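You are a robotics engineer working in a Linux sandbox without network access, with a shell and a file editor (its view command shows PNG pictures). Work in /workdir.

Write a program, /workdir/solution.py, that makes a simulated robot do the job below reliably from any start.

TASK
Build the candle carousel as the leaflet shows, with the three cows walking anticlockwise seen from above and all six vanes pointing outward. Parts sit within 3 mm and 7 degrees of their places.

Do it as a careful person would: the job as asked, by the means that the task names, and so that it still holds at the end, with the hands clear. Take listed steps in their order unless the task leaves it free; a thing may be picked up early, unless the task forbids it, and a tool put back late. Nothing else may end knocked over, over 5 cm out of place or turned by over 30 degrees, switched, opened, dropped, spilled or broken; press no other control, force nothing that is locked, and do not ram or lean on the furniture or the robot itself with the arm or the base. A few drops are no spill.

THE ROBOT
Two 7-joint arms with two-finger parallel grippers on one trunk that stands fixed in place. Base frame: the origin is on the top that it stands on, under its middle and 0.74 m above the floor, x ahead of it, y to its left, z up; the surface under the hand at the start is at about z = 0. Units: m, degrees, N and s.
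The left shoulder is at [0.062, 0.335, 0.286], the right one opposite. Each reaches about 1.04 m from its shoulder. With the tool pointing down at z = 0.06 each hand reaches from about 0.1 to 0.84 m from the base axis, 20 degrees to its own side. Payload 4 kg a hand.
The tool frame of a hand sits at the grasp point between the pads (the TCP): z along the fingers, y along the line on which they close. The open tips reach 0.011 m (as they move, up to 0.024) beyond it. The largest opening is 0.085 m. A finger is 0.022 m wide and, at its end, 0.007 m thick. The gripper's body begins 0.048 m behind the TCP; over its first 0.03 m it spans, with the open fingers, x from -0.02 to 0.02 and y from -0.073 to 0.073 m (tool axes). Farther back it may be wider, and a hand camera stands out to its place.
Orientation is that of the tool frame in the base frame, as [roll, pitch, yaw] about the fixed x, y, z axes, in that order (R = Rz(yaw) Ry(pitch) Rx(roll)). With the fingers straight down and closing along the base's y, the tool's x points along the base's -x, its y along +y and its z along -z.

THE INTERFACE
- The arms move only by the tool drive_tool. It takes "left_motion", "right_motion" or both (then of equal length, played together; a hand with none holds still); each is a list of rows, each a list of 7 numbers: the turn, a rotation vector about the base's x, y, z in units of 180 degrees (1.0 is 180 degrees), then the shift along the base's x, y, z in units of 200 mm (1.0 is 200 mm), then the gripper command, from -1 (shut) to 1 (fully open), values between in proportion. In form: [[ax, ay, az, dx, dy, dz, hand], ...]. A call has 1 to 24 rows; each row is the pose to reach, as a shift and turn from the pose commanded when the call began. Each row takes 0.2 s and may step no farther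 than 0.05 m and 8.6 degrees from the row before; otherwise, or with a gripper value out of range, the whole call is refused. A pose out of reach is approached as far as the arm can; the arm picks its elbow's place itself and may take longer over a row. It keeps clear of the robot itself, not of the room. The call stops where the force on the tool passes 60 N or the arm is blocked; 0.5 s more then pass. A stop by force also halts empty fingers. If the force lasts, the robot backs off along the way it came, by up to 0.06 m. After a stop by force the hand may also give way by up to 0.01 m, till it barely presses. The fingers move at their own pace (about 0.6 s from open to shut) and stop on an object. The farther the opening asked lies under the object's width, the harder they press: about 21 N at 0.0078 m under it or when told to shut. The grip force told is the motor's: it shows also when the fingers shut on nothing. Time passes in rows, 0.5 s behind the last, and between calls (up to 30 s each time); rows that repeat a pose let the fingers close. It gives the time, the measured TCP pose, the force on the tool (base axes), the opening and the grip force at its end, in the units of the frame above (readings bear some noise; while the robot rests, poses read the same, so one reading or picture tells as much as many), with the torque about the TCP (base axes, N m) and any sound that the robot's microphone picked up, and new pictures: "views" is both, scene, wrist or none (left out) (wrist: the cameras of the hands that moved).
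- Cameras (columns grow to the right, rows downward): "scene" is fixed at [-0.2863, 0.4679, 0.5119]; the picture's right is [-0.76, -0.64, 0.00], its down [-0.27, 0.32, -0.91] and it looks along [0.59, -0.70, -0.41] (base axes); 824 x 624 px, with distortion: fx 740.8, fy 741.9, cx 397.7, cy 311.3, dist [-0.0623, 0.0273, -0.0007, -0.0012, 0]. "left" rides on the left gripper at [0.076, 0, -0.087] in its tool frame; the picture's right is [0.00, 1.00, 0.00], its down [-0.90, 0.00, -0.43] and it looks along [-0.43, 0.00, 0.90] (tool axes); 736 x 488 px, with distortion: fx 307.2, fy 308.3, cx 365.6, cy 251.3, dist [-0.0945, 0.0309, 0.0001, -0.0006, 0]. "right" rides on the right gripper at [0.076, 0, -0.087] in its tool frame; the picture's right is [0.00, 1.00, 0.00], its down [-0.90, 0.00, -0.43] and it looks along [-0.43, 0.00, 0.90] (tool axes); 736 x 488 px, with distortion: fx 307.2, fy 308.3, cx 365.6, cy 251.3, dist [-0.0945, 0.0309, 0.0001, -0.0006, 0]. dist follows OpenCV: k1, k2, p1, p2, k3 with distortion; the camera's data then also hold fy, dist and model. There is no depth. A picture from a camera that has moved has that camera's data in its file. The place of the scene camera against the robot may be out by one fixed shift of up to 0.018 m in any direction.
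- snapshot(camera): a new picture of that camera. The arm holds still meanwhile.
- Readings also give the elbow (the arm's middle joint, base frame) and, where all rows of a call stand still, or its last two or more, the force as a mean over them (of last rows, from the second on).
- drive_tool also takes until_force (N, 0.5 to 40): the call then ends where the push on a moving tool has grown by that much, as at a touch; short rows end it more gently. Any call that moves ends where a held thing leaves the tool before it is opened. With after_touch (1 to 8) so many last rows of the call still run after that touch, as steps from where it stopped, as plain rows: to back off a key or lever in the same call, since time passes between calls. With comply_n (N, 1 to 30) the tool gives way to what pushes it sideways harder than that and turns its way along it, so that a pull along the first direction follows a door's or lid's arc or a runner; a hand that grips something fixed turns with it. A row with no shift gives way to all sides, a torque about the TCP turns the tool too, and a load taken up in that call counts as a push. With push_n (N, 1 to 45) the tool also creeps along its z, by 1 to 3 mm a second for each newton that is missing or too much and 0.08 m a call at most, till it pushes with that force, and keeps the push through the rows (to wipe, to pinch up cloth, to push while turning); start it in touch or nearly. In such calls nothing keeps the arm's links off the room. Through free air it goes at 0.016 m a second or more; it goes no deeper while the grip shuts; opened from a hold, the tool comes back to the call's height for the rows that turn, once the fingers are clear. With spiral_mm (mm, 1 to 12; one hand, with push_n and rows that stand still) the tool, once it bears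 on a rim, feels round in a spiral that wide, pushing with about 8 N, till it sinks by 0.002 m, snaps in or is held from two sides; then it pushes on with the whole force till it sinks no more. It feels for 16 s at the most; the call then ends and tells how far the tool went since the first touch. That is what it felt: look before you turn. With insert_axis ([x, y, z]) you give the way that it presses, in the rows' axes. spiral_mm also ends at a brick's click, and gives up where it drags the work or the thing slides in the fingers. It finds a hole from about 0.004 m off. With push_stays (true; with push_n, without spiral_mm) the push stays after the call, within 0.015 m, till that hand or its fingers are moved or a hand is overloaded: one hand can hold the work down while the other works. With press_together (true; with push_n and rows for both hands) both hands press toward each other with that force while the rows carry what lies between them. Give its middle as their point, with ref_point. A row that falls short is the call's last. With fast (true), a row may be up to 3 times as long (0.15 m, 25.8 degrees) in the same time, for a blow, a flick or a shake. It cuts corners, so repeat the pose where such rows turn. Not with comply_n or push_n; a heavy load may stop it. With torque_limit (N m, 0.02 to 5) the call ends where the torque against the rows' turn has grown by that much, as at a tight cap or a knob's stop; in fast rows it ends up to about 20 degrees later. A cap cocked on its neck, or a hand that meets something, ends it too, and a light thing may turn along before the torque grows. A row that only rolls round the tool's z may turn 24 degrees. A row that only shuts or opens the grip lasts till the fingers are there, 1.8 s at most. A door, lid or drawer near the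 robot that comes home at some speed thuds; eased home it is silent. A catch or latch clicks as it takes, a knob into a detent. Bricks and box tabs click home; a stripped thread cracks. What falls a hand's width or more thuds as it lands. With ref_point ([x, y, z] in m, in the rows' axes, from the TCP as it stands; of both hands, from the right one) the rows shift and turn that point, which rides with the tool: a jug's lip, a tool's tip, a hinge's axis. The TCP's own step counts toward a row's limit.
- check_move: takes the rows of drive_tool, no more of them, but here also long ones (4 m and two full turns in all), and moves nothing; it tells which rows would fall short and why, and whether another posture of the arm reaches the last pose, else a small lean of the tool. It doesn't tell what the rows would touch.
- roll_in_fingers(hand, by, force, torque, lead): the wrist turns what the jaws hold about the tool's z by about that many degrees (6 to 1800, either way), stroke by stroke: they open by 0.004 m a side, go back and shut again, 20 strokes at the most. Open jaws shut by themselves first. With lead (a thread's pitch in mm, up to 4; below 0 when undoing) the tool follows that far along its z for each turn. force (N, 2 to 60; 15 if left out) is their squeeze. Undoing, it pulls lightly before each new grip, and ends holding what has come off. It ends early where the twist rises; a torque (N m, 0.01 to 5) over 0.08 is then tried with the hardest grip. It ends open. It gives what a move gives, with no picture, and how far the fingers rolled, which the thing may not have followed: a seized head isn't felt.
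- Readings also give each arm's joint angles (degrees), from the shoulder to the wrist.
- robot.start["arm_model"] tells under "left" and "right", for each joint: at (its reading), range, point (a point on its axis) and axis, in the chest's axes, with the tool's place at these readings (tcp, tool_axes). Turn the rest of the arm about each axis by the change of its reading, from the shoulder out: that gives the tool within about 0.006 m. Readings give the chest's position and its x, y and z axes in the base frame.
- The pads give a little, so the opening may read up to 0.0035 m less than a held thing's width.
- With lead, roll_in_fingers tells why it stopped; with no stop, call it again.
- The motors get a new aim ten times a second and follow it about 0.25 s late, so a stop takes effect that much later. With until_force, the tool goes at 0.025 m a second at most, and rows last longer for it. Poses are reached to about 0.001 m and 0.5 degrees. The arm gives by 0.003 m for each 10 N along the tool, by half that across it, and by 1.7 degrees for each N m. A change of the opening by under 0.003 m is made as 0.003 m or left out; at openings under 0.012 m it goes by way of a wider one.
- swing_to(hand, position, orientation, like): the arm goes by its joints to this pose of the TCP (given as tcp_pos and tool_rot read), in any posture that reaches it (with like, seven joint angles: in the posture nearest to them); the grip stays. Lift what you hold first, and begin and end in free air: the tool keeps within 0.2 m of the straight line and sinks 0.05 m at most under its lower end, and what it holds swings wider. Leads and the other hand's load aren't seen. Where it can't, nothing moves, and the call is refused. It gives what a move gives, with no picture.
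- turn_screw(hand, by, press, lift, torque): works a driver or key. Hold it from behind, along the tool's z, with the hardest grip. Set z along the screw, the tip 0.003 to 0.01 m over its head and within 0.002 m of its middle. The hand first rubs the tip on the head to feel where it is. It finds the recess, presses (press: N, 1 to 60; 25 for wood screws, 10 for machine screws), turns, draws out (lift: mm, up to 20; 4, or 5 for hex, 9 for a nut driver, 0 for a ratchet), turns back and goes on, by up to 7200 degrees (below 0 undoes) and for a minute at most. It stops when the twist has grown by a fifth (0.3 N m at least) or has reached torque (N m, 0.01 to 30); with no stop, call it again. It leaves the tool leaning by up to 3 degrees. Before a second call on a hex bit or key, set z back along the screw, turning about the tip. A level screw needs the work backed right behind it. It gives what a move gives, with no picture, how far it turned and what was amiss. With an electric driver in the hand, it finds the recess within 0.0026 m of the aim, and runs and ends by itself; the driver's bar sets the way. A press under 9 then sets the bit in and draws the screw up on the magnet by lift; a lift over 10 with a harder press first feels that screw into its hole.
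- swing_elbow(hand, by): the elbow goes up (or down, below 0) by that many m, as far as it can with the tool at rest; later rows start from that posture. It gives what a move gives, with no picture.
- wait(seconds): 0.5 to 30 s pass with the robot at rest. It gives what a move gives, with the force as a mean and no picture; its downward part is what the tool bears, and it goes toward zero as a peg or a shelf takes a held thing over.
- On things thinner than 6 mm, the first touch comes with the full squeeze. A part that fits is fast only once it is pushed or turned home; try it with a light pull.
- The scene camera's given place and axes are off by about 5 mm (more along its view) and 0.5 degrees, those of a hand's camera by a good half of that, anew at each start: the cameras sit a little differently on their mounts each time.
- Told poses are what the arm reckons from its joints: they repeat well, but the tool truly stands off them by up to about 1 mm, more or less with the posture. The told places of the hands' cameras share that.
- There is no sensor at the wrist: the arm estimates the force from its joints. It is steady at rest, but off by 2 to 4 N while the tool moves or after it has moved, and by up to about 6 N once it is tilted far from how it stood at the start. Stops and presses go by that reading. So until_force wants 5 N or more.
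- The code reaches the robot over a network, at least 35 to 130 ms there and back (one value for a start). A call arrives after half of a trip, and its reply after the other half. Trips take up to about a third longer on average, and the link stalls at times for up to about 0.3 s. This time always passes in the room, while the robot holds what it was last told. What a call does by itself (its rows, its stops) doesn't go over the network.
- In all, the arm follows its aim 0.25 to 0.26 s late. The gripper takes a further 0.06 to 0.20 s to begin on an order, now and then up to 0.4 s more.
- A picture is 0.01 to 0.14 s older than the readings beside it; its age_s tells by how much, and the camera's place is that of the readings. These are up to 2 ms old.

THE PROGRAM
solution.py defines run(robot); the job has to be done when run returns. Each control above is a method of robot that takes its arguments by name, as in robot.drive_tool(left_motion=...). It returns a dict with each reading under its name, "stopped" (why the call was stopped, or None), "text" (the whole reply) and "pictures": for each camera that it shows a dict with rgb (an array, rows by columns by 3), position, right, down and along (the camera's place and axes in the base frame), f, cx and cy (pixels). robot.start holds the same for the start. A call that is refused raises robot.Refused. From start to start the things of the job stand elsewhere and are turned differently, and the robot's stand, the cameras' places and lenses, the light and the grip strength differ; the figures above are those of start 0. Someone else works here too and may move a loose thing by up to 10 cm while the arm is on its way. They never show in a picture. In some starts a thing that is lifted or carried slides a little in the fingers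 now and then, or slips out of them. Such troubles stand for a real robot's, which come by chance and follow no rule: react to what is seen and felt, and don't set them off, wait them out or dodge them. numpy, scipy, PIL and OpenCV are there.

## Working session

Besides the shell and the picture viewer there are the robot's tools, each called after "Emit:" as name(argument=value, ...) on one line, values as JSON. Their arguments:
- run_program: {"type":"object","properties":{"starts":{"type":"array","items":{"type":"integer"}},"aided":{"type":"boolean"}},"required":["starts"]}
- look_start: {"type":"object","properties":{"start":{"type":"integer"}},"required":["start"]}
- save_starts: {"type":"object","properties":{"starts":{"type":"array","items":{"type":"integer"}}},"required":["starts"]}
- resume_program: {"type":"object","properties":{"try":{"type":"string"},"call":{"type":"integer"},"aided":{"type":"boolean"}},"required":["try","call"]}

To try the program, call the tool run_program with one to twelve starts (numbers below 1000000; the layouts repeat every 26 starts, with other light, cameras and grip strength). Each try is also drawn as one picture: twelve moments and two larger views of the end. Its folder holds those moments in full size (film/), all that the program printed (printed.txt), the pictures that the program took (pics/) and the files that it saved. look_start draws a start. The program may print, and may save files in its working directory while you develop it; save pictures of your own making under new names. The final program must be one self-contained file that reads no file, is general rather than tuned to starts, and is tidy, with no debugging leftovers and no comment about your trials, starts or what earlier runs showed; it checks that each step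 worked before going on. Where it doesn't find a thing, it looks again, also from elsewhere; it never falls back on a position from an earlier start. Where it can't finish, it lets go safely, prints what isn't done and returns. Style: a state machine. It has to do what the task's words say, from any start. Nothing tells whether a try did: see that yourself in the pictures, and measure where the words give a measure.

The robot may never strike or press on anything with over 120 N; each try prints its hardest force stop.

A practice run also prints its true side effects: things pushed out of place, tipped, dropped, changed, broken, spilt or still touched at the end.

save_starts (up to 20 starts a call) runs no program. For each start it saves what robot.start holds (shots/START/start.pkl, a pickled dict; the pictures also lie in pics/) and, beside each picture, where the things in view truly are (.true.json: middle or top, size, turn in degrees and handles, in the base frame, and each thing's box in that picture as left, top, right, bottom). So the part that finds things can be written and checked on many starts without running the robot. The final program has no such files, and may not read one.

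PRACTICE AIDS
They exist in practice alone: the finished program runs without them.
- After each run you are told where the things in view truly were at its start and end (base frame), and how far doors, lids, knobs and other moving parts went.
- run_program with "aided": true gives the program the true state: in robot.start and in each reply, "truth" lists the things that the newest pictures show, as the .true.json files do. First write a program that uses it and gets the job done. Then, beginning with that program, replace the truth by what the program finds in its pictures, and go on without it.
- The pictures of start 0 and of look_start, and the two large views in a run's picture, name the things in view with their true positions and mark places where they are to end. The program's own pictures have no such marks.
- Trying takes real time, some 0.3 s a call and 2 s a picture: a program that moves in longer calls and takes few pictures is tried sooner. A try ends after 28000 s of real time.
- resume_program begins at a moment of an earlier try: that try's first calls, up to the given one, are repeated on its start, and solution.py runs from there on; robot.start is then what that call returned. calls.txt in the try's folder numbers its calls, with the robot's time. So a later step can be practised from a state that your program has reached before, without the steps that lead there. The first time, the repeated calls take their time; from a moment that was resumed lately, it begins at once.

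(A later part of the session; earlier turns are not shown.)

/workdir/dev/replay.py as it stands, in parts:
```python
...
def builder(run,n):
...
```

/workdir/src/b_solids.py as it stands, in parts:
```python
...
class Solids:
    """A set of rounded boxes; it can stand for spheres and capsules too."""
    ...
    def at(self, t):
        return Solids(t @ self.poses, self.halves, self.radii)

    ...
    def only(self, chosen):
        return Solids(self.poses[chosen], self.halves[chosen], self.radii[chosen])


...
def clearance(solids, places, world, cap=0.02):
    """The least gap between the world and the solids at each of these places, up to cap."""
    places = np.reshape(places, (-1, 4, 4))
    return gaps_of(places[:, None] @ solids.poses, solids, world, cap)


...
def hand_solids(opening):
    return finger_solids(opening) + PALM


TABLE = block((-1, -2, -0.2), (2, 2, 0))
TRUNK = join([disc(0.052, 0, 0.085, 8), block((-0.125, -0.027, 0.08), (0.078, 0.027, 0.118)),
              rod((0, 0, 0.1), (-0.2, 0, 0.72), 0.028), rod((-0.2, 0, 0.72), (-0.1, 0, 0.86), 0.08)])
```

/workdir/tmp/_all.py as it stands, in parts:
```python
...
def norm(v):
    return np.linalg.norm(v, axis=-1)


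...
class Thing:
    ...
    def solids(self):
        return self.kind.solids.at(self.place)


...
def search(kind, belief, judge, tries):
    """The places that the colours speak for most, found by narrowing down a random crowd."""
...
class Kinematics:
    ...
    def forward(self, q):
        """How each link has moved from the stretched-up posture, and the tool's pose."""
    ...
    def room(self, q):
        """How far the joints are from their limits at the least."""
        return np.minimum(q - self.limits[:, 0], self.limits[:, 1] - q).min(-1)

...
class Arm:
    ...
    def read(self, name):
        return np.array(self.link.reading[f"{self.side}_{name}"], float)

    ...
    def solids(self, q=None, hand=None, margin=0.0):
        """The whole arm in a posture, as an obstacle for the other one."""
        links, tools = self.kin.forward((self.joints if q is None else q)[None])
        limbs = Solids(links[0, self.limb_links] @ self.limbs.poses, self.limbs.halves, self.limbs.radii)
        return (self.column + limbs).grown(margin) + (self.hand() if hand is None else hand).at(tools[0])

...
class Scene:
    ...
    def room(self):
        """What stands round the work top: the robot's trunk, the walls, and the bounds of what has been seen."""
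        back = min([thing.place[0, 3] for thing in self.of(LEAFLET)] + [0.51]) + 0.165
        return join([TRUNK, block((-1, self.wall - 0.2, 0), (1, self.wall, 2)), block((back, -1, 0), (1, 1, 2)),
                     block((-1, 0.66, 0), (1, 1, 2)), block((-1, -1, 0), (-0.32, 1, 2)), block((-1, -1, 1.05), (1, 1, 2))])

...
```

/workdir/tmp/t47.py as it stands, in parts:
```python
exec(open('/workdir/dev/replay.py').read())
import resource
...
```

```bash
cd /workdir && export OPENBLAS_NUM_THREADS=1 && cat > tmp/t_ref.py <<'E'
exec(open('/workdir/dev/replay.py').read())
import re
from numpy import array
b=builder('017_start30',119)
def desc(side,q,qo):
    h=b.hands[side=='right'];o=h.other;links,tools=h.kin.forward(q[None])
    limbs=Solids(links[0,h.limb_links]@h.limbs.poses,h.limbs.halves,h.limbs.radii);hand=hand_solids(.03).at(tools[0])
    oth=o.solids(qo,hand_solids(.03));E=np.eye(4)
    g=lambda a,w:clearance(a,E,w,.3)[0]*1e3
    return f'limb-oth {g(limbs,oth):.0f} hand-oth {g(hand,oth):.0f} limb-trunk {g(limbs,TRUNK):.0f} hand-trunk {g(hand,TRUNK):.0f} hand-col {g(hand,h.column):.0f} hand-fore {g(hand,limbs.only([2])):.0f} hand-z {g(hand,TABLE):.0f} limb-z {g(limbs,TABLE):.0f} room {np.degrees(h.kin.room(q)):.0f}'
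for f in sorted(glob.glob('/workdir/runs/017_start*/log.txt')):
    L=open(f).read().split('\n')
    for i,l in enumerate(L):
        if 'REFUSED' in l and 'TROUBLE' in L[i+1]:
            k=eval(l[l.index('{'):l.index('}')+1]);J=eval(l[l.rindex('[array'):]);i=k['hand']=='right'
            print(f[-10:-8],l.split()[0],k['hand'][0],np.rint(k['like']).astype(int),np.rint(np.array(k['like'])-J[i]).astype(int),desc(k['hand'],np.radians(k['like']),np.radians(J[1-i])))
E
python3 tmp/t_ref.py; grep -n "TRUNK" src/b_solids.py; sed -n 108,133p src/b_solids.py
```

```text
26 [266 r [ 19  41 -23 118 -95  40 -68] [-4 -1 -2  0 -6 -3 -9] limb-oth 149 hand-oth 3 limb-trunk 276 hand-trunk 195 hand-col 286 hand-fore -53 hand-z 144 limb-z 243 room 27
26 [268 r [ 19  41 -23 118 -96  40 -67] [-4 -1 -2  0 -7 -3 -7] limb-oth 149 hand-oth 3 limb-trunk 276 hand-trunk 194 hand-col 285 hand-fore -53 hand-z 144 limb-z 241 room 27
26 [270 r [ 19  41 -23 118 -96  40 -67] [-4 -1 -2  0 -7 -3 -7] limb-oth 149 hand-oth 3 limb-trunk 276 hand-trunk 194 hand-col 285 hand-fore -53 hand-z 144 limb-z 241 room 27
26 [292 r [101  56 -22  74  48 107 -18] [ 0 -7  2  2 -2  2  2] limb-oth 96 hand-oth 55 limb-trunk 21 hand-trunk 58 hand-col 300 hand-fore -54 hand-z 145 limb-z 255 room 10
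27 [291 r [ 18  42 -21 116 -87  42 -63] [  1  -2  -3   0  -2  -5 -10] limb-oth 176 hand-oth -7 limb-trunk 277 hand-trunk 211 hand-col 293 hand-fore -53 hand-z 135 limb-z 235 room 29
27 [1169 l [-13  39   0 125 -59  81 122] [ 8  5  1 -3 -8 -2  0] limb-oth 98 hand-oth -9 limb-trunk 291 hand-trunk 256 hand-col 192 hand-fore -53 hand-z 188 limb-z 241 room 20
30 [124 l [  72   60  -54   99  -84  -80 -149] [ 6  4  2 -4  1 -5  9] limb-oth 65 hand-oth -1 limb-trunk 38 hand-trunk 79 hand-col 300 hand-fore -52 hand-z 58 limb-z 213 room 26
30 [183 l [ 85  57 -37  95  88  73  40] [-2  6 -5 -1  8  0 11] limb-oth 69 hand-oth -14 limb-trunk 43 hand-trunk 90 hand-col 300 hand-fore -52 hand-z 52 limb-z 195 room 44
30 [243 l [ 90  48 -42  98  80  79  39] [ 6  1  2 -1  2  1  4] limb-oth 137 hand-oth 35 limb-trunk -11 hand-trunk 48 hand-col 300 hand-fore -52 hand-z 129 limb-z 263 room 38
30 [298 l [ 77  64 -52  96  98  85  38] [-6  8  5 -1 11 -7  0] limb-oth 72 hand-oth -12 limb-trunk 47 hand-trunk 84 hand-col 300 hand-fore -52 hand-z 52 limb-z 193 room 32
30 [352 l [ 77  59 -54  94  94  87  44] [10  6  1 -3  6  6 10] limb-oth 70 hand-oth -13 limb-trunk 50 hand-trunk 88 hand-col 300 hand-fore -52 hand-z 101 limb-z 240 room 30
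30 [414 l [ 77  61 -54  95  95  86  42] [ 9  5  3 -2  6  3 10] limb-oth 69 hand-oth -12 limb-trunk 48 hand-trunk 85 hand-col 300 hand-fore -52 hand-z 85 limb-z 226 room 31
30 [471 l [ 84  53 -33  94  81  73  32] [ 1  4 -3  0  7  0  9] limb-oth 48 hand-oth -0 limb-trunk 59 hand-trunk 99 hand-col 300 hand-fore -52 hand-z 75 limb-z 219 room 44
30 [527 l [ 78  64 -52  95  97  85  39] [-6  7  7  0 10 -9  0] limb-oth 72 hand-oth -13 limb-trunk 49 hand-trunk 87 hand-col 300 hand-fore -52 hand-z 52 limb-z 192 room 32
30 [582 l [ 84  56 -37  97  91  71  37] [ 2  6 -5 -3  8  2  7] limb-oth 74 hand-oth -11 limb-trunk 38 hand-trunk 80 hand-col 300 hand-fore -52 hand-z 52 limb-z 194 room 46
30 [623 r [114  39 148 134 -24  87 139] [ 0  1  2  1  0  1 10] limb-oth 244 hand-oth 300 limb-trunk 58 hand-trunk 257 hand-col 23 hand-fore -53 hand-z 230 limb-z 268 room 11
32 [204 r [  7  40 -24 127 -93  45 123] [-4 -2 -1  2 -9 -3 -6] limb-oth 149 hand-oth 1 limb-trunk 283 hand-trunk 213 hand-col 230 hand-fore -53 hand-z 144 limb-z 236 room 18
32 [286 r [  7  40 -23 127 -93  45 125] [  1  -6  -8   3 -10 -10  -9] limb-oth 169 hand-oth -9 limb-trunk 283 hand-trunk 214 hand-col 231 hand-fore -53 hand-z 142 limb-z 233 room 18
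32 [1232 r [ 17  35 -26 112 -83  37  13] [ 7  5  0 -1 -7 -6  5] limb-oth 175 hand-oth -7 limb-trunk 277 hand-trunk 257 hand-col 300 hand-fore -53 hand-z 196 limb-z 271 room 33
35 [430 l [-23  45 -21 120 -46  65 143] [ 3  3 -7 -3  0 -3  2] limb-oth 146 hand-oth -1 limb-trunk 297 hand-trunk 234 hand-col 192 hand-fore -53 hand-z 148 limb-z 216 room 25
49 [221 l [  4  42   0 121 -65  73 150] [ 5  6 -3 -5 -5 -2  0] limb-oth 146 hand-oth 1 limb-trunk 284 hand-trunk 217 hand-col 238 hand-fore -53 hand-z 148 limb-z 217 room 24
49 [223 l [  4  42   0 121 -65  73 151] [ 5  6 -3 -5 -5 -2  1] limb-oth 145 hand-oth 2 limb-trunk 284 hand-trunk 217 hand-col 238 hand-fore -53 hand-z 148 limb-z 217 room 24
49 [225 l [  1  39   2 125 -63  74 143] [ 2  3 -1 -2 -3 -1 -7] limb-oth 168 hand-oth -4 limb-trunk 285 hand-trunk 209 hand-col 211 hand-fore -53 hand-z 158 limb-z 230 room 20
49 [389 r [ -6  46 -44 124 -82  29 -65] [ 6  6  1 -7 -1 -3  0] limb-oth 145 hand-oth -1 limb-trunk 290 hand-trunk 199 hand-col 242 hand-fore -53 hand-z 143 limb-z 242 room 21
49 [1429 l [-32  44 -45 129 145 -33 -73] [ -2   4  -8   2   4   9 -11] limb-oth 89 hand-oth -6 limb-trunk 300 hand-trunk 213 hand-col 189 hand-fore -53 hand-z 99 limb-z 234 room 16
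132:TRUNK = join([disc(0.052, 0, 0.085, 8), block((-0.125, -0.027, 0.08), (0.078, 0.027, 0.118)),
    h, tip = opening / 2, tip_reach(opening)
    crank = (0, 0.055 + 0.17 * h, -0.064 - 0.55 * h)
    finger = join([block((-0.0195, h + 0.001, tip - 0.058), (0.0195, h + 0.016, tip - 0.0375)),
                   rod((0, h + 0.009, tip - 0.042), (0, h + 0.026, tip - 0.051), 0.006, (0.009, 0.001)),
                   rod((0, h + 0.026, tip - 0.051), crank, 0.007, (0.012, 0.001)),
                   rod((0, 0.013, -0.078), (0, h + 0.008, tip - 0.048), 0.006, (0.014, 0.0)),
                   rod((0, 0.03, -0.084), crank, 0.008, (0.008, 0.001))])
    return pad_solids(opening) + finger + finger.at(turn(Z, 180))


PALM = join([rod((0, 0, -0.108), (0, 0, -0.27), 0.043),
             block((-0.02, -0.036, -0.1), (0.02, 0.036, -0.066), 0.003),
             block((-0.047, -0.018, -0.124), (-0.03, 0.018, -0.082), 0.002),
             block((-0.013, -0.013, -0.027), (0.013, 0.013, 0.0), 0.002).at(CAMERA),
             rod((0.03, 0, -0.124), (0.075, 0, -0.102), 0.008),
             block((0.03, -0.036, -0.158), (0.062, 0.036, -0.152), 0.011)])


@functools.lru_cache(256)
def hand_solids(opening):
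    return finger_solids(opening) + PALM


TABLE = block((-1, -2, -0.2), (2, 2, 0))
TRUNK = join([disc(0.052, 0, 0.085, 8), block((-0.125, -0.027, 0.08), (0.078, 0.027, 0.118)),
              rod((0, 0, 0.1), (-0.2, 0, 0.72), 0.028), rod((-0.2, 0, 0.72), (-0.1, 0, 0.86), 0.08)])
```

```bash
cd /workdir && cat src/j_grasps.py; for s in 27 32 26; do echo == $s; grep -B7 "TROUBLE" runs/017_start$s/log.txt | grep -v "REFUSED\|fine\|CHOOSE\|RECOVER\|^--" | cut -c1-200 | awk '/TROUBLE/{print;print "";next}{print}' | head -n 60; done | head -n 64
```

```text
# ------------------------------------------------------------------ ways to hold a part

STAND_OFF = 0.05
ROUND = range(0, 360, 15)


def patch(x, y, z):
    """Points spread over a face or line; each coordinate is a number or a range in millimetres."""
    spans = [np.linspace(*span, 5) if np.ndim(span) else [span] for span in (x, y, z)]
    return MM * np.array(list(itertools.product(*spans)), float)


def pinch(one, other, closing, back, pitches=ROUND, turns=(0,), final=False, cost=0.0, depths=(-2, 0.5, 3, 6, 10), sides=(-9, -5, 0, 5, 9)):
    """Grasps in which the pads close along an axis on two faces. The hand stands toward back, pitched about
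    that axis; the point between the faces lies so many millimetres deep and aside on the pads."""
    middle, width = (one.mean(0) + other.mean(0)) / 2, round(abs((one.mean(0) - other.mean(0)) @ closing), 4)
    tip, grasps = tip_reach(width), []
    for pitch, sign, depth, side in itertools.product(pitches, (1, -1), depths, sides):
        z = -apply(turn(closing, pitch), back)
        tool = frame(z, sign * np.cross(closing, z), middle) @ shift((side * MM, 0, depth * MM - tip))
        held = min(np.minimum(tip - seen[:, 2], 0.011 - np.abs(seen[:, 0])).max() for seen in (apply(inverse(tool), face) for face in (one, other)))
        if held > 2.4 * MM:
            grasps += [(turn(Z, degrees) @ tool, width, cost + 200 * max(0.007 - held, 0) + 0.03 * abs(side), final) for degrees in turns]
    return grasps


def across(axis, half, x, y, z):
    """Two faces that lie so far to either side of a patch."""
    return patch(x, y, z) + half * MM * axis, patch(x, y, z) - half * MM * axis, axis


def root_edges(degrees):
    """The two long edges of a vane's root that the pads meet when they close at this roll, and the direction of the hand."""
    closing = apply(turn(X, degrees), Y)
    corner = np.sign(closing) * [0, 4.8, 6.2]
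    return *(patch((1, 19), sign * corner[1], 6.2 + sign * corner[2]) for sign in (1, -1)), closing, np.cross(X, closing)


HALF, SLOPES = range(0, 180, 15), (-135, -120, -90, -60, -45, 45, 60, 90, 120, 135)
FAMILIES = {
    PLATTER: [pinch(*across(Y, 4, 0, 0, (106, 130)), Z, [0], HALF, True, 0, [18], [0]),
              pinch(*across(Y, 4, 0, 0, (90, 120)), Z, [-60, -40, -20, 20, 40, 60], HALF[::2], True, 0.5, [5, 12], [0]),
              pinch(*across(Y, 4, 0, 0, (40, 60)), Z, [-90, -60, 60, 90], HALF[::2], False, 1, [8], [0])],
    COW: [pinch(patch(23.4, (-4, 4), 22.7), patch(-18.7, (-4, 4), (19, 24)), X, Z, final=True),
          pinch(*across(Y, 6, (-14, 6), 0, (15, 25)), Z, final=True, cost=0.2, depths=(3, 8, 12), sides=(-5, 0, 5)),
          pinch(patch(14.2, (-5, 5), 1.4), patch(-20.8, (-5, 5), 1.4), X, Z, cost=0.6, sides=(-7, 0, 7)),
          pinch(*across(Y, 6.9, (-14, 8), 0, 1.4), -Z, range(-60, 61, 15), cost=0.8, depths=(3, 6), sides=[0]),
          pinch(patch((-5, 5), (-2, 2), 28), patch((-5, 5), (-2, 2), -9), Z, Y, cost=0.8, depths=(3, 6), sides=[0])],
    PILLAR: [pinch(*across(Y, 9, 0, 0, (98, 112)), Z, range(-20, 21, 10), HALF, True, 0, [10], [0]),
             pinch(*across(Y, 7, 0, 0, (45, 70)), Z, SLOPES, HALF[::2], True, 0.5, (0.5, 4, 8), (-5, 0, 5))],
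    CANDLE: [pinch(*across(Y, 7, 0, 0, (28, 48)), Z, range(-30, 31, 15), HALF, True, 0, [12], [0]),
             pinch(*across(Y, 7, 0, 0, (22, 46)), Z, SLOPES, HALF[::2], True, 0.5, (0.5, 4, 8), (-5, 0, 5))],
    CROSSBAR: [pinch(*across(Y, 12, (x - 9, x + 9), 0, (2, 10)), Z, final=True, cost=abs(x) / 60, depths=(0.5, 3.5), sides=[0])
               for x in (-40, -20, 0, 20, 40)]
    + [pinch(*across(Z, 6, (x - 9, x + 9), (-9, 9), 6), Y, cost=1, depths=(-2, 6), sides=[0]) for x in (-30, 30)],
    HUB: [pinch(*across(X, 27, 0, (-9, 9), (3, 22)), Z, turns=(0, 60, 120), final=True, depths=(-2, 2, 7), sides=(-5, 0, 5)),
          pinch(*across(Z, 12.5, (-20, 20), (-20, 20), 12.5), X, ROUND[::2], cost=1, depths=(-10, 0), sides=[0])],
    VANE: [pinch(*across(Y, 4.8, (-3, 19), 0, (1.5, 11)), Z, final=True, depths=(0.5, 3, 5), sides=(-6, -3, 0, 3, 6)),
           pinch(apply(BLADE, patch(71.8, (-9, 9), 0)), patch(-4.9, (-3.5, 3.5), (2, 11)), X, Z, cost=0.3),
           pinch(patch((-2, 2), (-2, 2), 12.4), patch((-2, 2), (-2, 2), -8.6), Z, Y, cost=0.6, depths=(2, 4), sides=(-5, 0, 5)),
           pinch(*across(Z, 6.2, (8, 24), (-4, 4), 6.2), Y, cost=0.6, depths=(0.5, 3), sides=(-2, 0)),
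           pinch(*across(X, 3, 0, (-2, 2), (-7.5, -2)), Z, cost=1, depths=(0.5, 3), sides=(-8, -4, 0, 4, 8)),
           pinch(*(apply(BLADE, patch((46, 64), (-12, 12), z)) for z in (1, -1)), BLADE[:3, 2], BLADE[:3, 1],
                 cost=0.8, depths=(-6, 0, 6), sides=[0]),
           pinch(*across(Y, 4.8, (16, 32), 0, (1, 5)), -Z, range(-45, 46, 15), cost=1, depths=(1, 2.5), sides=(-4, 0, 4))]
    + [pinch(*root_edges(roll), [side + pitch for side in (0, 180) for pitch in range(-45, 46, 15)],
             cost=1.2 if roll == 52 else 1.8, depths=(3, 5, 7), sides=(-8, -4, 0, 4, 8)) for roll in (18, 35, 52, 72, 110, 128, 155)]}


class Grasps:
    """Ways to hold a part: tool poses in its frame, the widths held and opened to, and which can build it in."""

    def __init__(self, *columns):
        self.columns = self.tools, self.widths, self.openings, self.costs, self.final = [np.asarray(column) for column in columns]

    def __getitem__(self, chosen):
        return Grasps(*(column[np.atleast_1d(chosen)] for column in self.columns))

    def __len__(self):
        return len(self.costs)

    def __add__(self, other):
        return Grasps(*map(np.concatenate, zip(self.columns, other.columns)))

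    def best(self, costs, each, most=1000):
        """The indices of the cheapest grasps, with only so many from each direction."""
        ways = np.column_stack([self.tools[:, :3, 1:3].reshape(-1, 6).round(2), 10 * self.widths]) + 0.0
        ways, counts, chosen = np.unique(ways, axis=0, return_inverse=True)[1].ravel(), collections.Counter(), []
        for i in np.argsort(costs, kind="stable")[:np.isfinite(costs).sum()]:
            counts[ways[i]] += 1
            if counts[ways[i]] <= each:
                chosen.append(i)
        return np.array(chosen[:most], int)

    def gaps(self, place, world, openings, steps):
        """The least gap of the hand to the world, at these steps along the tool."""
        gaps = np.full(len(self), 0.012)
        for opening, step in itertools.product(np.unique(openings), steps):
            which = np.flatnonzero((openings == opening) & (gaps > -0.002))
            gaps[which] = np.minimum(gaps[which], clearance(hand_solids(opening), place @ self.tools[which] @ shift(step * Z), world, 0.012))
        return gaps

    def room(self, place, world):
        """The least gap of the hand while it comes, shuts and lifts, or the other way round."""
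        return np.min([self.gaps(place, world, self.openings, [0, -0.02, -STAND_OFF]), self.gaps(place, world, self.widths, [0]),
                       self.gaps(shift(0.025 * Z) @ place, world, self.widths, [0])], 0)

    def strain(self, place, world, most_lean=70):
        """What speaks against holding a part so at a place: nearness to other things, and lean."""
        lean = np.degrees(np.arccos(np.clip(-(place @ self.tools)[:, 2, 2], -1, 1)))
        strain, good = np.full(len(self), np.inf), lean < most_lean
        gaps = self[good].room(place, world)
        strain[good] = np.where(gaps > 0.8 * MM, 0.002 / np.maximum(gaps, 0.5 * MM) + (lean[good] / 50) ** 2, np.inf)
        return strain

    def building(self, kind, place, world):
        """The strain of building a part in at a place, and more as far as it is hidden there from the hand's camera."""
        strain, marks = self.strain(place, world, 55), apply(shift(0.012 * Z) @ place, kind.shape.patches[0][::6])
        hiding = Hulls.around(world.only(norm(world.poses[:, :3, 3] - place[:3, 3]) < 0.16))
        for i in np.flatnonzero(np.isfinite(strain)):
            strain[i] += 3 * hiding.hide(marks, apply(shift(0.012 * Z) @ place @ self.tools[i], CAMERA[:3, 3]), MM).mean()
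        return strain

    def passing(self, takers):
        """What speaks against passing the part from each of these grasps to each of the takers."""
        strain = np.full((len(self), len(takers)), np.inf)
        for i, (tool, opening) in enumerate(zip(self.tools, self.openings)):
            apart = np.degrees(np.arccos(np.clip(takers.tools[:, :3, 2] @ tool[:3, 2], -1, 1)))
            good = np.flatnonzero(apart > 65)
            giver = join([hand_solids(self.widths[i]), hand_solids(opening), finger_solids(opening).at(shift(-0.02 * Z))]).at(tool)
            gaps = np.minimum(takers[good].gaps(np.eye(4), giver, takers.openings[good], [0, -0.02, -STAND_OFF]),
                              takers[good].gaps(np.eye(4), giver, takers.widths[good], [0]))
            strain[i, good] = np.where(gaps > 3.5 * MM, 0.008 / np.maximum(gaps, MM) + ((apart[good] - 100) / 80) ** 2, np.inf)
        return strain


@functools.cache
def grasps_of(kind):
    grasps = Grasps(*zip(*[(tool, width, min(width + 2 * spare, OPEN), cost + extra, final)
                           for family in FAMILIES[kind] for tool, width, cost, final in family
                           for spare, extra in ((0.007, 0), (0.003, 0.5), (0.002, 1.2))[:2 + (kind is VANE)] if not extra or width < 0.075]))
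    return grasps[(grasps.gaps(np.eye(4), kind.solids, grasps.widths + 1.7 * MM, [0]) > 0)
                  & (grasps.gaps(np.eye(4), kind.solids, grasps.openings, [0.003, -0.015, -0.03]) > MM)]
== 27
[194 330s 459r]   ENTER cow 0 [0. 0. 0.] IN (-0.1 -0.6 -0.0 / 0.2 -0.4 0.3)
[194 330s 459r] RELEASE 
[198 333s 464r]   measure 2 cow (-0.1 0.7 0.8 / -0.3 -0.1 -0.4) s0.78/c0.61 parent (0.0 0.2 0.2 / 0.1 0.1 -0.1) s0.93 | off (-0.1 0.2 0.6 / 0.1 -0.4 0.0)
[198 333s 477r] PICK left cow at [ 337.15 -181.8    16.22] up[-0.31 -0.7   0.64] cost 3.27 w42 o56 z[ 0.    0.5  -0.87] x[0.   0.87 0.5 ] tip[ 2.35  0.25 21.67]
[203 354s 491r]   sight cow (0.3 0.1 1.3 / 2.9 0.0 -0.4) s0.76/c0.79 s0.73/c0.54
[206 360s 495r]   STOPPED drive_tool stopped in row 2 (left hand): the held thing left the tool; the commanded pose is now the measured one  
[206 360s 495r] TROUBLE the left hand shut to 0 mm instead of 42

[284 534s 650r]   measure 2 cow (-1.0 0.5 1.0 / -0.3 0.7 0.1) s0.76/c0.23
[288 541s 656r] EXAMINE 
[289 541s 657r]   measure 1 cow (-0.6 -0.6 -1.9 / -0.1 5.8 0.3) s0.67/c0.00
[289 541s 661r] PASS_ON cost 4.24 w42 o56 z[ 0.    0.26 -0.97] x[ 0.   -0.97 -0.26] tip[ 2.35  1.55 16.3 ]
[291 548s 668r] TROUBLE swing_to was refused: it found no way there; nothing moved

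[973 1752s 2571r] PICK left vane at [ 121.15 -142.32   11.  ] up[ 0.1  -0.96  0.26] cost 6.40 w77 o85 z[ 0.    0.97 -0.26] x[ 0.   -0.26 -0.97] tip[33.45  2.9   7.57]
[979 1798s 2598r]   sight vane (-0.3 0.1 0.4 / 0.1 -0.1 0.3) s0.82/c0.97 s0.60/c0.35 s0.60/c0.39
[983 1809s 2605r] EXAMINE 
[984 1809s 2607r]   measure 1 vane (-0.0 -0.7 -0.5 / -0.2 0.4 -1.3) s0.82/c0.80
[984 1809s 2623r] PASS_ON cost 5.85 w10 o24 z[ 0.  0. -1.] x[1. 0. 0.] tip[11.    0.    3.25]
[995 1850s 2660r]   measure 2 vane (1.4 1.3 0.2 / -0.0 -0.6 0.8) s0.81/c0.80
[998 1854s 2667r]   measure 2 vane (-0.5 -0.4 0.3 / 0.0 -0.4 0.9) s0.81/c0.79
[1000 1861s 2671r] TROUBLE the right hand shut to 15 mm instead of 10

[1121 2128s 3063r] PICK left vane at [360.11 277.75   9.16] up[-0.14 -0.73  0.67] cost 9.39 w77 o85 z[ 0.  1. -0.] x[ 0. -0. -1.] tip[33.45  3.   17.35]
[1129 2177s 3085r]   sight vane (0.3 -1.5 -1.4 / 0.2 -0.5 -0.4) s0.83/c0.68 s0.59/c0.23 s0.63/c0.44
[1133 2185s 3090r] EXAMINE 
[1134 2185s 3091r]   measure 1 vane (-0.4 1.0 -0.6 / 0.1 -0.9 0.9) s0.81/c0.69
[1134 2185s 3099r] PASS_ON cost 5.82 w10 o24 z[ 0.  0. -1.] x[1. 0. 0.] tip[11.    0.    3.25]
[1142 2213s 3120r]   measure 2 vane (1.4 1.5 1.3 / -0.0 0.5 -0.5) s0.82/c0.83
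[1145 2217s 3126r]   measure 2 vane (-0.8 -0.4 0.3 / -0.1 -0.0 0.0) s0.84/c0.82
[1147 2222s 3129r] TROUBLE the right hand shut to 15 mm instead of 10

[1150 2227s 3133r] EXAMINE 
[1151 2227s 3135r]   measure 1 vane (0.7 0.3 -0.2 / 0.2 0.5 -0.7) s0.80/c0.50
[1151 2227s 3156r] PASS_ON cost 5.08 w10 o24 z[ 0.  0. -1.] x[1. 0. 0.] tip[11.    0.    3.25]
[1155 2251s 3173r]   measure 2 vane (0.0 -0.4 -0.2 / -0.1 -0.4 0.6) s0.84/c0.82
[1158 2256s 3179r]   measure 2 vane (-0.8 0.1 0.2 / 0.2 -0.0 0.1) s0.85/c0.84
[1160 2261s 3182r] TROUBLE the right hand shut to 15 mm instead of 10

[1163 2267s 3186r] EXAMINE 
[1164 2267s 3188r]   measure 1 vane (-1.5 3.9 4.9 / 42.3 -0.6 4.2) s0.66/c0.85
[1164 2267s 3198r] PASS_ON cost 11.16 w6 o20 z[0. 0. 1.] x[ 0. -1.  0.] tip[ 0.    0.   -4.25]
[1169 2296s 3220r] TROUBLE swing_to was refused: it found no way there; nothing moved

== 32
[186 336s 539r] PASS_ON cost 7.81 w14 o28 z[-0.87  0.    0.5 ] x[0.5  0.   0.87] tip[-5.6  0.   2.9]
[195 363s 566r]   measure 2 cow (0.2 0.2 -1.4 / -0.6 -0.8 -0.2) s0.68/c0.65
[198 366s 571r]   measure 2 cow (0.3 1.2 -0.7 / 0.1 -0.7 -0.4) s0.68/c0.56
[202 372s 577r] EXAMINE 
[203 372s 578r]   measure 1 cow (0.3 0.6 -0.1 / 1.6 1.4 -1.1) s0.64/c0.60
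[203 372s 581r] PASS_ON cost 4.10 w42 o56 z[ 0.    0.26 -0.97] x[ 0.   -0.97 -0.26] tip[ 2.35  1.55 16.3 ]
[204 377s 586r] TROUBLE swing_to was refused: it found no way there; nothing moved

[277 489s 744r]   measure 2 cow (0.2 0.7 -2.0 / -0.7 -1.0 -0.7) s0.74/c0.76
[280 493s 749r]   measure 2 cow (-0.2 0.8 -0.5 / 0.1 0.1 -0.0) s0.76/c0.72
[284 500s 754r] EXAMINE 
[285 500s 756r]   measure 1 cow (0.5 0.4 -0.0 / 1.0 0.8 -0.9) s0.63/c0.59
[285 500s 770r] PASS_ON cost 4.00 w42 o56 z[ 0.    0.26 -0.97] x[ 0.   -0.97 -0.26] tip[ 2.35 -3.28 15.01]
[286 506s 775r] TROUBLE swing_to was refused: it found no way there; nothing moved

[525 852s 1498r] CARRY seat 7 cost 0.88 w14 o28 z[ 0.   -0.02 -1.  ] x[-0.   -1.    0.02] tip[ 0.02 -1.06 26.96]
[534 886s 1537r]   measure 2 candle (0.5 -1.3 1.7 / -0.0 -0.9 -0.2) s0.86/c0.61 parent (-1.4 0.2 -0.1 / 0.2 -0.0 0.1) s0.85 | off (1.5 0.4 74.2 / 0.7 0.8 -0.3)
[535 891s 1540r] INSERT 
```

```bash
cd /workdir && cat > dev/t_grips.py <<'E'
# outcome of every pick and handover, by grip
import re,glob,sys,collections
import numpy as np
T=collections.defaultdict(list)
for f in sorted(glob.glob(f'/workdir/runs/{sys.argv[1]}/log.txt')):
    L=[l for l in open(f).read().split('\n') if l];kind=None
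    for i,l in enumerate(L):
        m=re.search(r'\] (PICK \w+ (\w+)|PASS_ON).* w(\d+) o(\d+) z(\[.*?\]) x(\[.*?\]) tip(\[.*?\])',l)
        if not m: continue
        kind=m[2] or kind;out='ok';mv=None;ex=False
        for k in L[i+1:]:
            w=k.split('] ',1)[1]
            if w.startswith('EXAMINE'): ex=True
            if ex and mv is None and 'measure' in w: v=[float(x) for x in re.search(r'\((.*?)\)',w)[1].replace('/',' ').split()];mv=(np.linalg.norm(v[:3]),np.linalg.norm(v[3:]))
            if w.startswith('TROUBLE'):
                out=('shut' if 'shut' in w else 'slip' if 'slip' in w else 'met' if 'met' in w else 'see' if 'made out' in w and ex else None if not ex else 'ok');break
            if w.startswith(('CHOOSE','RELEASE','PICK')) or ex and w.startswith('PASS_ON'):
                out='ok' if ex else None;break
        if out: T[kind,m[1][:4],int(m[3])].append((out,mv,f.split('start')[1][:-8],l.split()[0][1:],m[5],m[7]))
for k,v in sorted(T.items()):
    mv=np.array([x[1] for x in v if x[1]]);print(k,len(v),dict(collections.Counter(x[0] for x in v)),'shift med/max',np.median(mv,0).round(1) if len(mv) else '',mv.max(0).round(1) if len(mv) else '')
    for x in v:
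        if x[0]!='ok': print('      ',x[0],x[2],x[3],x[4],x[5],x[1] and np.round(x[1],1))
E
python3 dev/t_grips.py '01[67]_*'
```

```text
('candle', 'PICK', 14) 27 {'ok': 26, 'see': 1} shift med/max [0.8 1. ] [1.9 2.6]
       see 32 513 [ 0.  0. -1.] [ 0.  0. 26.] [1.7 1. ]
('cow', 'PASS', 12) 5 {'ok': 3, 'see': 2} shift med/max [1.9 1.5] [2.8 4.2]
       see 26 112 [-0.71  0.   -0.71] [-6.12  0.   17.88] [2.3 1.1]
       see 47 317 [-0.71  0.   -0.71] [-6.12  0.   17.88] [1.7 4.2]
('cow', 'PASS', 14) 13 {'ok': 13} shift med/max [0.9 2.1] [2.9 5.8]
('cow', 'PASS', 35) 2 {'ok': 2} shift med/max [2.9 4.1] [3.8 4.1]
('cow', 'PASS', 42) 13 {'ok': 12, 'slip': 1} shift med/max [0.5 1.4] [2.6 3.8]
       slip 36 205 [ 0.    0.26 -0.97] [ 2.35 -3.28 15.01] [0.5 1. ]
('cow', 'PICK', 12) 14 {'ok': 11, 'see': 3} shift med/max [1.  1.6] [1.9 3.2]
       see 5 615 [ 0.5   0.   -0.87] [-6.83  0.   14.9 ] [1.2 2.1]
       see 31 221 [ 0.5   0.   -0.87] [-2.5  0.  17.4] [0.3 1.1]
       see 35 239 [ 0.5   0.   -0.87] [-6.83  0.   14.9 ] [1.3 2.3]
('cow', 'PICK', 35) 5 {'ok': 5} shift med/max [1.7 5.5] [3.2 6.7]
('cow', 'PICK', 42) 31 {'ok': 27, 'shut': 3, 'slip': 1} shift med/max [1.1 1.1] [4.  6.6]
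       shut 27 198 [ 0.    0.5  -0.87] [ 2.35  0.25 21.67] None
       shut 30 674 [ 0.   -0.87  0.5 ] [ 2.35  1.9  31.39] None
       shut 30 734 [ 0.   -0.87  0.5 ] [ 2.35  4.07 30.14] None
       slip 47 244 [ 0.   -0.71 -0.71] [ 2.35 -3.89 25.28] None
('crossbar', 'PICK', 24) 18 {'ok': 14, 'slip': 2, 'see': 1, 'met': 1} shift med/max [0.9 0.6] [1.7 1.6]
       slip 5 443 [ 0.  0. -1.] [0.  0.  2.5] [0.9 0.8]
       see 26 749 [ 0.  0. -1.] [0.  0.  2.5] [0. 0.]
       met 36 693 [ 0.  0. -1.] [0.  0.  2.5] None
       slip 42 620 [ 0.  0. -1.] [0.  0.  5.5] None
('hub', 'PASS', 54) 1 {'ok': 1} shift med/max [0.3 0.1] [0.3 0.1]
('hub', 'PICK', 25) 1 {'ok': 1} shift med/max [1.3 0.7] [1.3 0.7]
('hub', 'PICK', 54) 14 {'ok': 13, 'slip': 1} shift med/max [0.8 0.4] [1.  0.6]
       slip 36 832 [ 0.22  0.13 -0.97] [-0.45 -0.26 14.43] [0.9 0.5]
('pillar', 'PICK', 14) 1 {'ok': 1} shift med/max [1.9 0.9] [1.9 0.9]
('pillar', 'PICK', 18) 26 {'ok': 26} shift med/max [0.7 0.4] [1.7 0.9]
('platter', 'PICK', 8) 19 {'ok': 18, 'slip': 1} shift med/max [0.7 0.2] [1.1 0.9]
       slip 47 74 [ 0.  0. -1.] [  0.   0. 100.] [0.3 0.5]
('vane', 'PASS', 2) 14 {'ok': 14} shift med/max [1.1 0.8] [6.5 6.7]
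('vane', 'PASS', 6) 1 {'ok': 1} shift med/max [0.9 0.5] [0.9 0.5]
('vane', 'PASS', 10) 51 {'ok': 46, 'slip': 1, 'shut': 4} shift med/max [1.1 1.4] [2.1 6.9]
       slip 15 285 [ 0.  0. -1.] [11.    0.    5.75] None
       shut 27 984 [ 0.  0. -1.] [11.    0.    3.25] None
       shut 27 1134 [ 0.  0. -1.] [11.    0.    3.25] None
       shut 27 1151 [ 0.  0. -1.] [11.    0.    3.25] None
       shut 32 1236 [ 0.  0. -1.] [11.    0.    3.25] None
('vane', 'PASS', 77) 1 {'ok': 1} shift med/max [0.8 0.5] [0.8 0.5]
('vane', 'PICK', 2) 10 {'ok': 10} shift med/max [1.  1.3] [3.  2.2]
('vane', 'PICK', 6) 4 {'ok': 2, 'slip': 2} shift med/max [1.3 1.2] [2.1 1.6]
       slip 42 905 [0. 0. 1.] [ 0.    0.   -4.25] None
       slip 42 971 [0. 0. 1.] [ 0.    8.   -4.25] None
('vane', 'PICK', 10) 47 {'ok': 44, 'see': 2, 'met': 1} shift med/max [0.9 1.2] [3.1 3.5]
       see 32 835 [ 0.  0. -1.] [8.   0.   5.75] [1.1 1.2]
       see 36 1017 [ 0.  0. -1.] [8.   0.   5.75] [1.1 1.3]
       met 42 83 [-0.26  0.   -0.97] [7.87 0.   5.77] None
('vane', 'PICK', 12) 3 {'ok': 3} shift med/max [1.  0.6] [1.4 1.7]
('vane', 'PICK', 15) 1 {'see': 1} shift med/max [0. 0.] [0. 0.]
       see 36 1281 [ 0.5   0.82 -0.27] [20.43  1.96  5.56] [0. 0.]
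('vane', 'PICK', 16) 6 {'ok': 6} shift med/max [1.  1.6] [1.7 5.2]
('vane', 'PICK', 21) 1 {'ok': 1} shift med/max [0.8 1. ] [0.8 1. ]
('vane', 'PICK', 77) 38 {'ok': 38} shift med/max [1.4 1.5] [3.9 3.6]
```

```bash
cd /workdir && ctx(){ awk -v a=$2 -v b=$3 '{n=substr($1,2)+0} n>=a&&n<=b' runs/017_start$1/log.txt | grep -v "REFUSED\|CHOOSE\|RECOVER\|EXAMINE\|INSERT" | cut -c1-${4:-170}; echo; }; ctx 26 112 135; ctx 31 221 245; ctx 35 239 262;  ctx 26 749 762; ctx 32 534 600; ctx 32 835 860; ctx 36 1017 1040
```

```text
[112 230s 362r]   measure 1 cow (1.0 0.4 3.0 / 0.5 -6.7 -0.4) s0.78/c0.66
[112 230s 363r] PASS_ON cost 5.14 w12 o26 z[-0.71  0.   -0.71] x[ 0.71  0.   -0.71] tip[-6.12  0.   17.88]
[120 246s 377r]   measure 2 cow (0.6 0.6 -0.1 / 1.2 0.1 0.9) s0.74/c0.72
[123 249s 381r]   measure 2 cow (0.1 1.0 0.4 / 0.1 0.0 -0.1) s0.74/c0.62
[128 256s 387r]   measure 1 cow (2.3 0.2 0.2 / 0.3 -0.4 -1.0) s0.76/c0.35
[128 256s 387r] CARRY seat 1 cost 1.81 w12 o16 z[-0.71 -0.01 -0.7 ] x[ 0.7   0.01 -0.71] tip[-7.87 -0.14 17.55]

[221 380s 520r]   measure 2 cow (-0.3 0.4 0.5 / -0.0 -0.2 0.3) s0.81/c0.64 parent (-0.2 -0.4 -0.0 / -0.1 -0.0 0.2) s0.94 | off (0.1 0.1 0.3 / 0.0 -0.4 0.2)
[221 380s 526r] PICK left cow at [ 192.95 -120.31   20.32] up[ 0.01 -0.03  1.  ] cost 3.33 w12 o18 z[ 0.5   0.   -0.87] x[-0.87  0.   -0.5 ] tip[-2.5  0.  17.4]
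[229 398s 539r]   sight cow (-0.2 0.1 1.8 / 1.5 -1.0 -0.7) s0.76/c0.82 s0.65/c0.29
[234 405s 546r]   measure 1 cow (-0.2 0.2 -0.1 / -1.0 -0.2 -0.3) s0.72/c0.33
[234 405s 546r] CARRY seat 2 cost 0.94 w12 o18 z[ 0.5   0.02 -0.87] x[-0.87  0.   -0.5 ] tip[-2.29 -0.3  18.05]
[242 423s 570r]   measure 2 cow (-2.9 0.3 1.1 / -0.1 3.2 0.5) s0.66/c0.28 parent (1.4 0.2 0.8 / 0.1 0.1 0.2) s0.92 | off (-1.3 -0.3 129.1 / -0.3 3.0 0.3)
[245 428s 578r]   measure 2 cow (2.0 0.1 -1.1 / -0.1 -2.1 0.5) s0.67/c0.38 parent (0.4 0.0 -0.0 / 0.0 0.0 -0.3) s0.91 | off (2.6 0.1 15.5 / -0.2 -2.2 0.7)

[239 435s 551r]   measure 2 cow (-0.4 -0.2 -2.0 / 0.0 -0.9 -0.4) s0.77/c0.34 parent (0.1 -0.8 0.7 / -0.6 0.3 -0.3) s0.85 | off (-0.2 -0.2 0.2 / 0.4 -0.9 -0.6)
[239 435s 559r] PICK left cow at [ 98.05 -69.7   19.41] up[0.02 0.01 1.  ] cost 1.90 w12 o26 z[ 0.5   0.   -0.87] x[0.87 0.   0.5 ] tip[-6.83  0.   14.9 ]
[244 454s 572r]   sight cow (2.3 -0.3 -1.0 / 0.3 -4.3 -0.4) s0.80/c0.88 s0.77/c0.72
[249 460s 578r]   measure 1 cow (-0.8 -1.0 0.3 / 0.8 1.7 1.3) s0.74/c0.61
[249 460s 579r] CARRY seat 1 cost 1.06 w12 o26 z[ 0.53 -0.02 -0.85] x[ 0.85 -0.02  0.53] tip[-6.55  1.49 14.61]
[259 489s 614r]   measure 2 cow (0.2 2.0 -2.9 / 3.3 3.5 0.8) s0.54/c0.40 parent (0.7 0.9 -0.9 / 0.5 -0.3 -0.1) s0.91 | off (0.0 2.0 137.0 / 3.4 3.7 1.1)

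[749 1459s 2040r]   measure 2 candle (0.2 -0.2 -1.9 / -0.6 -0.1 0.5) s0.81/c0.34 parent (-0.1 0.3 0.1 / 0.1 -0.1 0.0) s0.86 | off (0.3 -0.0 -0.8 / -0.1 0.3 0.4)
[749 1459s 2057r] PICK left crossbar at [337.47 145.59   7.08] up[-0.    0.01  1.  ] cost 1.29 w24 o38 z[ 0.  0. -1.] x[-1.  0.  0.] tip[0.  0.  2.5]
[755 1493s 2076r]   sight crossbar (0.7 -0.2 -1.0 / -0.5 -0.8 0.1) s0.88/c0.64
[760 1501s 2083r]   measure 1 crossbar (0.0 0.0 0.0 / 0.0 0.0 0.0) s0.32/c-0.08
[760 1501s 2083r] TROUBLE the crossbar cannot be made out
[761 1503s 2084r]   STOPPED drive_tool stopped in row 1 (left hand): the held thing left the tool; the commanded pose is now the measured one  
[762 1505s 2085r] SURVEY 

[534 886s 1537r]   measure 2 candle (0.5 -1.3 1.7 / -0.0 -0.9 -0.2) s0.86/c0.61 parent (-1.4 0.2 -0.1 / 0.2 -0.0 0.1) s0.85 | off (1.5 0.4 74.2 / 0.7 0.8 -0.3)
[537 891s 1546r]   measure 2 candle (0.1 0.1 0.5 / 0.4 0.5 -0.0) s0.73/c0.55 parent (0.5 -0.2 0.1 / 0.1 -0.0 -0.1) s0.82 | off (0.5 0.2 20.3 / -0.6 0.1 0.1)
[540 897s 1554r]    fine 2 candle (-0.2 0.0 -0.1 / 0.7 0.2 0.0) s0.52/c0.55 parent (-0.3 -0.1 -0.1 / 0.1 0.1 0.0) s0.69 | off (-0.8 -0.4 16.6 / -0.8 0.3 -0.4)
[543 901s 1559r]    fine 2 candle (-0.0 -0.2 0.1 / -0.1 0.0 0.0) s0.53/c0.55 parent (-0.0 0.1 -0.2 / 0.0 0.0 -0.0) s0.70 | off (0.0 0.5 16.1 / 0.2 0.3 0.2)
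[546 904s 1562r]    fine 2 candle (0.0 0.0 0.0 / 0.0 0.0 0.0) s0.46/c0.55 parent (0.0 0.0 0.0 / 0.0 0.0 0.0) s0.68 | off (0.2 0.2 16.2 / -0.1 -0.2 0.3)
[546 904s 1562r] TROUBLE the candle cannot be made out
[549 908s 1566r]   measure 1 candle (-0.1 0.7 -1.5 / -1.1 0.0 0.4) s0.80/c0.49
[549 908s 1566r] CARRY seat 7 cost 0.81 w14 o28 z[-0.   -0.02 -1.  ] x[-0.   -1.    0.02] tip[ 0.15 -1.02 25.88]
[558 928s 1589r]   measure 2 candle (-0.1 -0.8 0.7 / 1.2 -2.1 -1.5) s0.70/c0.59 parent (-0.0 -0.2 0.1 / -0.1 -0.0 -0.0) s0.83 | off (0.5 0.5 65.1 / 1.7 1.1 -0.7)
[561 933s 1597r]   measure 2 candle (-0.4 -0.7 1.7 / 1.0 -3.7 -1.5) s0.67/c0.70 parent (0.3 0.1 0.1 / -0.1 -0.0 0.0) s0.83 | off (0.5 -0.5 21.5 / 2.8 3.0 -1.8)
[564 938s 1602r]    fine 2 candle (0.0 0.0 0.0 / 0.0 0.0 0.0) s0.44/c0.70 parent (0.0 0.0 0.0 / 0.0 0.0 0.0) s0.72 | off (-0.1 0.5 15.2 / 0.3 -0.1 0.1)
[564 938s 1602r] TROUBLE the candle cannot be made out
[567 942s 1606r]   measure 1 candle (0.4 0.8 -2.6 / 1.0 5.1 -2.1) s0.63/c0.59
[567 942s 1606r] CARRY seat 7 cost 0.80 w14 o28 z[-0.01 -0.08 -1.  ] x[ 0.08 -0.99  0.08] tip[ 0.43  1.24 26.49]
[580 987s 1659r]   measure 2 candle (-0.8 -0.5 2.7 / -2.8 -4.3 -1.6) s0.63/c0.58 parent (-0.1 0.6 -0.4 / -0.2 0.1 -0.0) s0.80 | off (-0.4 -1.0 54.7 / -0.2 -5.1 -1.7)
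[583 992s 1667r]   measure 2 candle (-0.7 0.7 0.8 / 0.4 -2.5 -2.3) s0.66/c0.37 parent (-0.4 0.1 0.6 / -0.0 0.0 0.0) s0.74 | off (-0.3 -0.2 19.6 / 1.7 -2.2 -2.5)
[586 997s 1673r]    fine 2 candle (0.1 -0.3 0.1 / -0.7 -0.1 0.1) s0.60/c0.37 parent (0.2 -0.2 -0.1 / 0.0 -0.0 0.1) s0.76 | off (-0.4 0.7 16.8 / -0.4 -0.0 0.2)
[589 1000s 1678r]    fine 2 candle (-0.0 -0.1 0.0 / 0.3 0.3 -0.0) s0.64/c0.37 parent (-0.1 -0.0 0.0 / -0.0 0.0 -0.0) s0.75 | off (0.0 0.0 16.6 / -0.3 0.3 0.2)
[599 1012s 1691r]   ENTER candle 0 [0. 0. 0.] IN (-0.2 -0.1 7.9 / -0.3 0.3 0.1)
[599 1012s 1691r] RELEASE 

[835 1481s 2216r]   measure 2 hub (-1.7 0.0 -0.0 / -0.1 -0.8 -0.1) s0.95/c0.79 parent (-0.0 0.3 0.2 / -0.0 -0.1 1.9) s0.80 | off (1.0 -1.6 -0.3 / 0.9 0.6 -1.5)
[835 1481s 2342r] PICK right vane at [ 442.97 -221.85   28.98] up[ 0.01 -0.02  1.  ] cost 1.34 w10 o24 z[ 0.  0. -1.] x[1. 0. 0.] tip[8.   0.   5.75]
[844 1536s 2371r]   sight vane (0.2 -1.1 0.8 / -1.6 1.5 0.5) s0.85/c0.98 s0.68/c0.93 s0.67/c0.93
[849 1544s 2378r]   measure 1 vane (0.5 0.2 1.0 / 0.7 -0.9 0.5) s0.71/c0.76
[849 1544s 2378r] CARRY seat 15 cost 0.49 w10 o24 z[-0.01 -0.01 -1.  ] x[ 1.   -0.01 -0.01] tip[8.09 0.33 5.06]
[857 1560s 2396r]   measure 2 vane (-0.3 -0.1 -0.8 / -0.1 0.1 0.0) s0.77/c0.12 parent (0.1 -0.4 -0.6 / 0.4 0.0 -0.4) s0.89 | off (-0.9 -0.0 28.5 / -0.2 -0.2 0.1)
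[860 1563s 2402r]   measure 2 vane (1.6 0.4 0.7 / 0.1 0.1 -0.1) s0.65/c0.32 parent (0.3 -0.2 0.2 / 0.1 0.1 0.0) s0.87 | off (1.2 -0.1 16.2 / 0.0 -0.2 -0.0)

[1017 1947s 2665r]   measure 2 vane (0.8 -1.1 0.8 / -9.0 2.9 -0.6) s0.65/c0.36 parent (-0.0 -0.1 0.3 / 0.2 -2.0 0.0) s0.94 | off (0.7 -2.0 0.8 / -8.7 0.9 -0.7)
[1017 1947s 2675r] PICK right vane at [413.06 -48.67  30.93] up[0.01 0.01 1.  ] cost 1.42 w10 o24 z[ 0.  0. -1.] x[-1.  0.  0.] tip[8.   0.   5.75]
[1023 1972s 2690r]   sight vane (0.8 -0.8 0.0 / 0.0 0.0 -0.3) s0.79/c0.98 s0.64/c0.98 s0.63/c0.98
[1028 1981s 2697r]   measure 1 vane (-0.0 0.6 0.9 / -0.7 1.0 -0.5) s0.76/c0.66
[1028 1981s 2697r] CARRY seat 11 cost 0.77 w10 o24 z[ 0.02  0.01 -1.  ] x[-1.   -0.01 -0.02] tip[ 8.29 -0.18  5.07]
[1039 2006s 2724r]   measure 2 vane (-0.4 0.2 -0.2 / 0.1 -0.8 0.9) s0.83/c0.52 parent (0.2 -0.1 0.1 / 0.0 -0.1 0.0) s0.93 | off (0.1 -0.9 28.3 / 0.1 -0.8 1.0)
```

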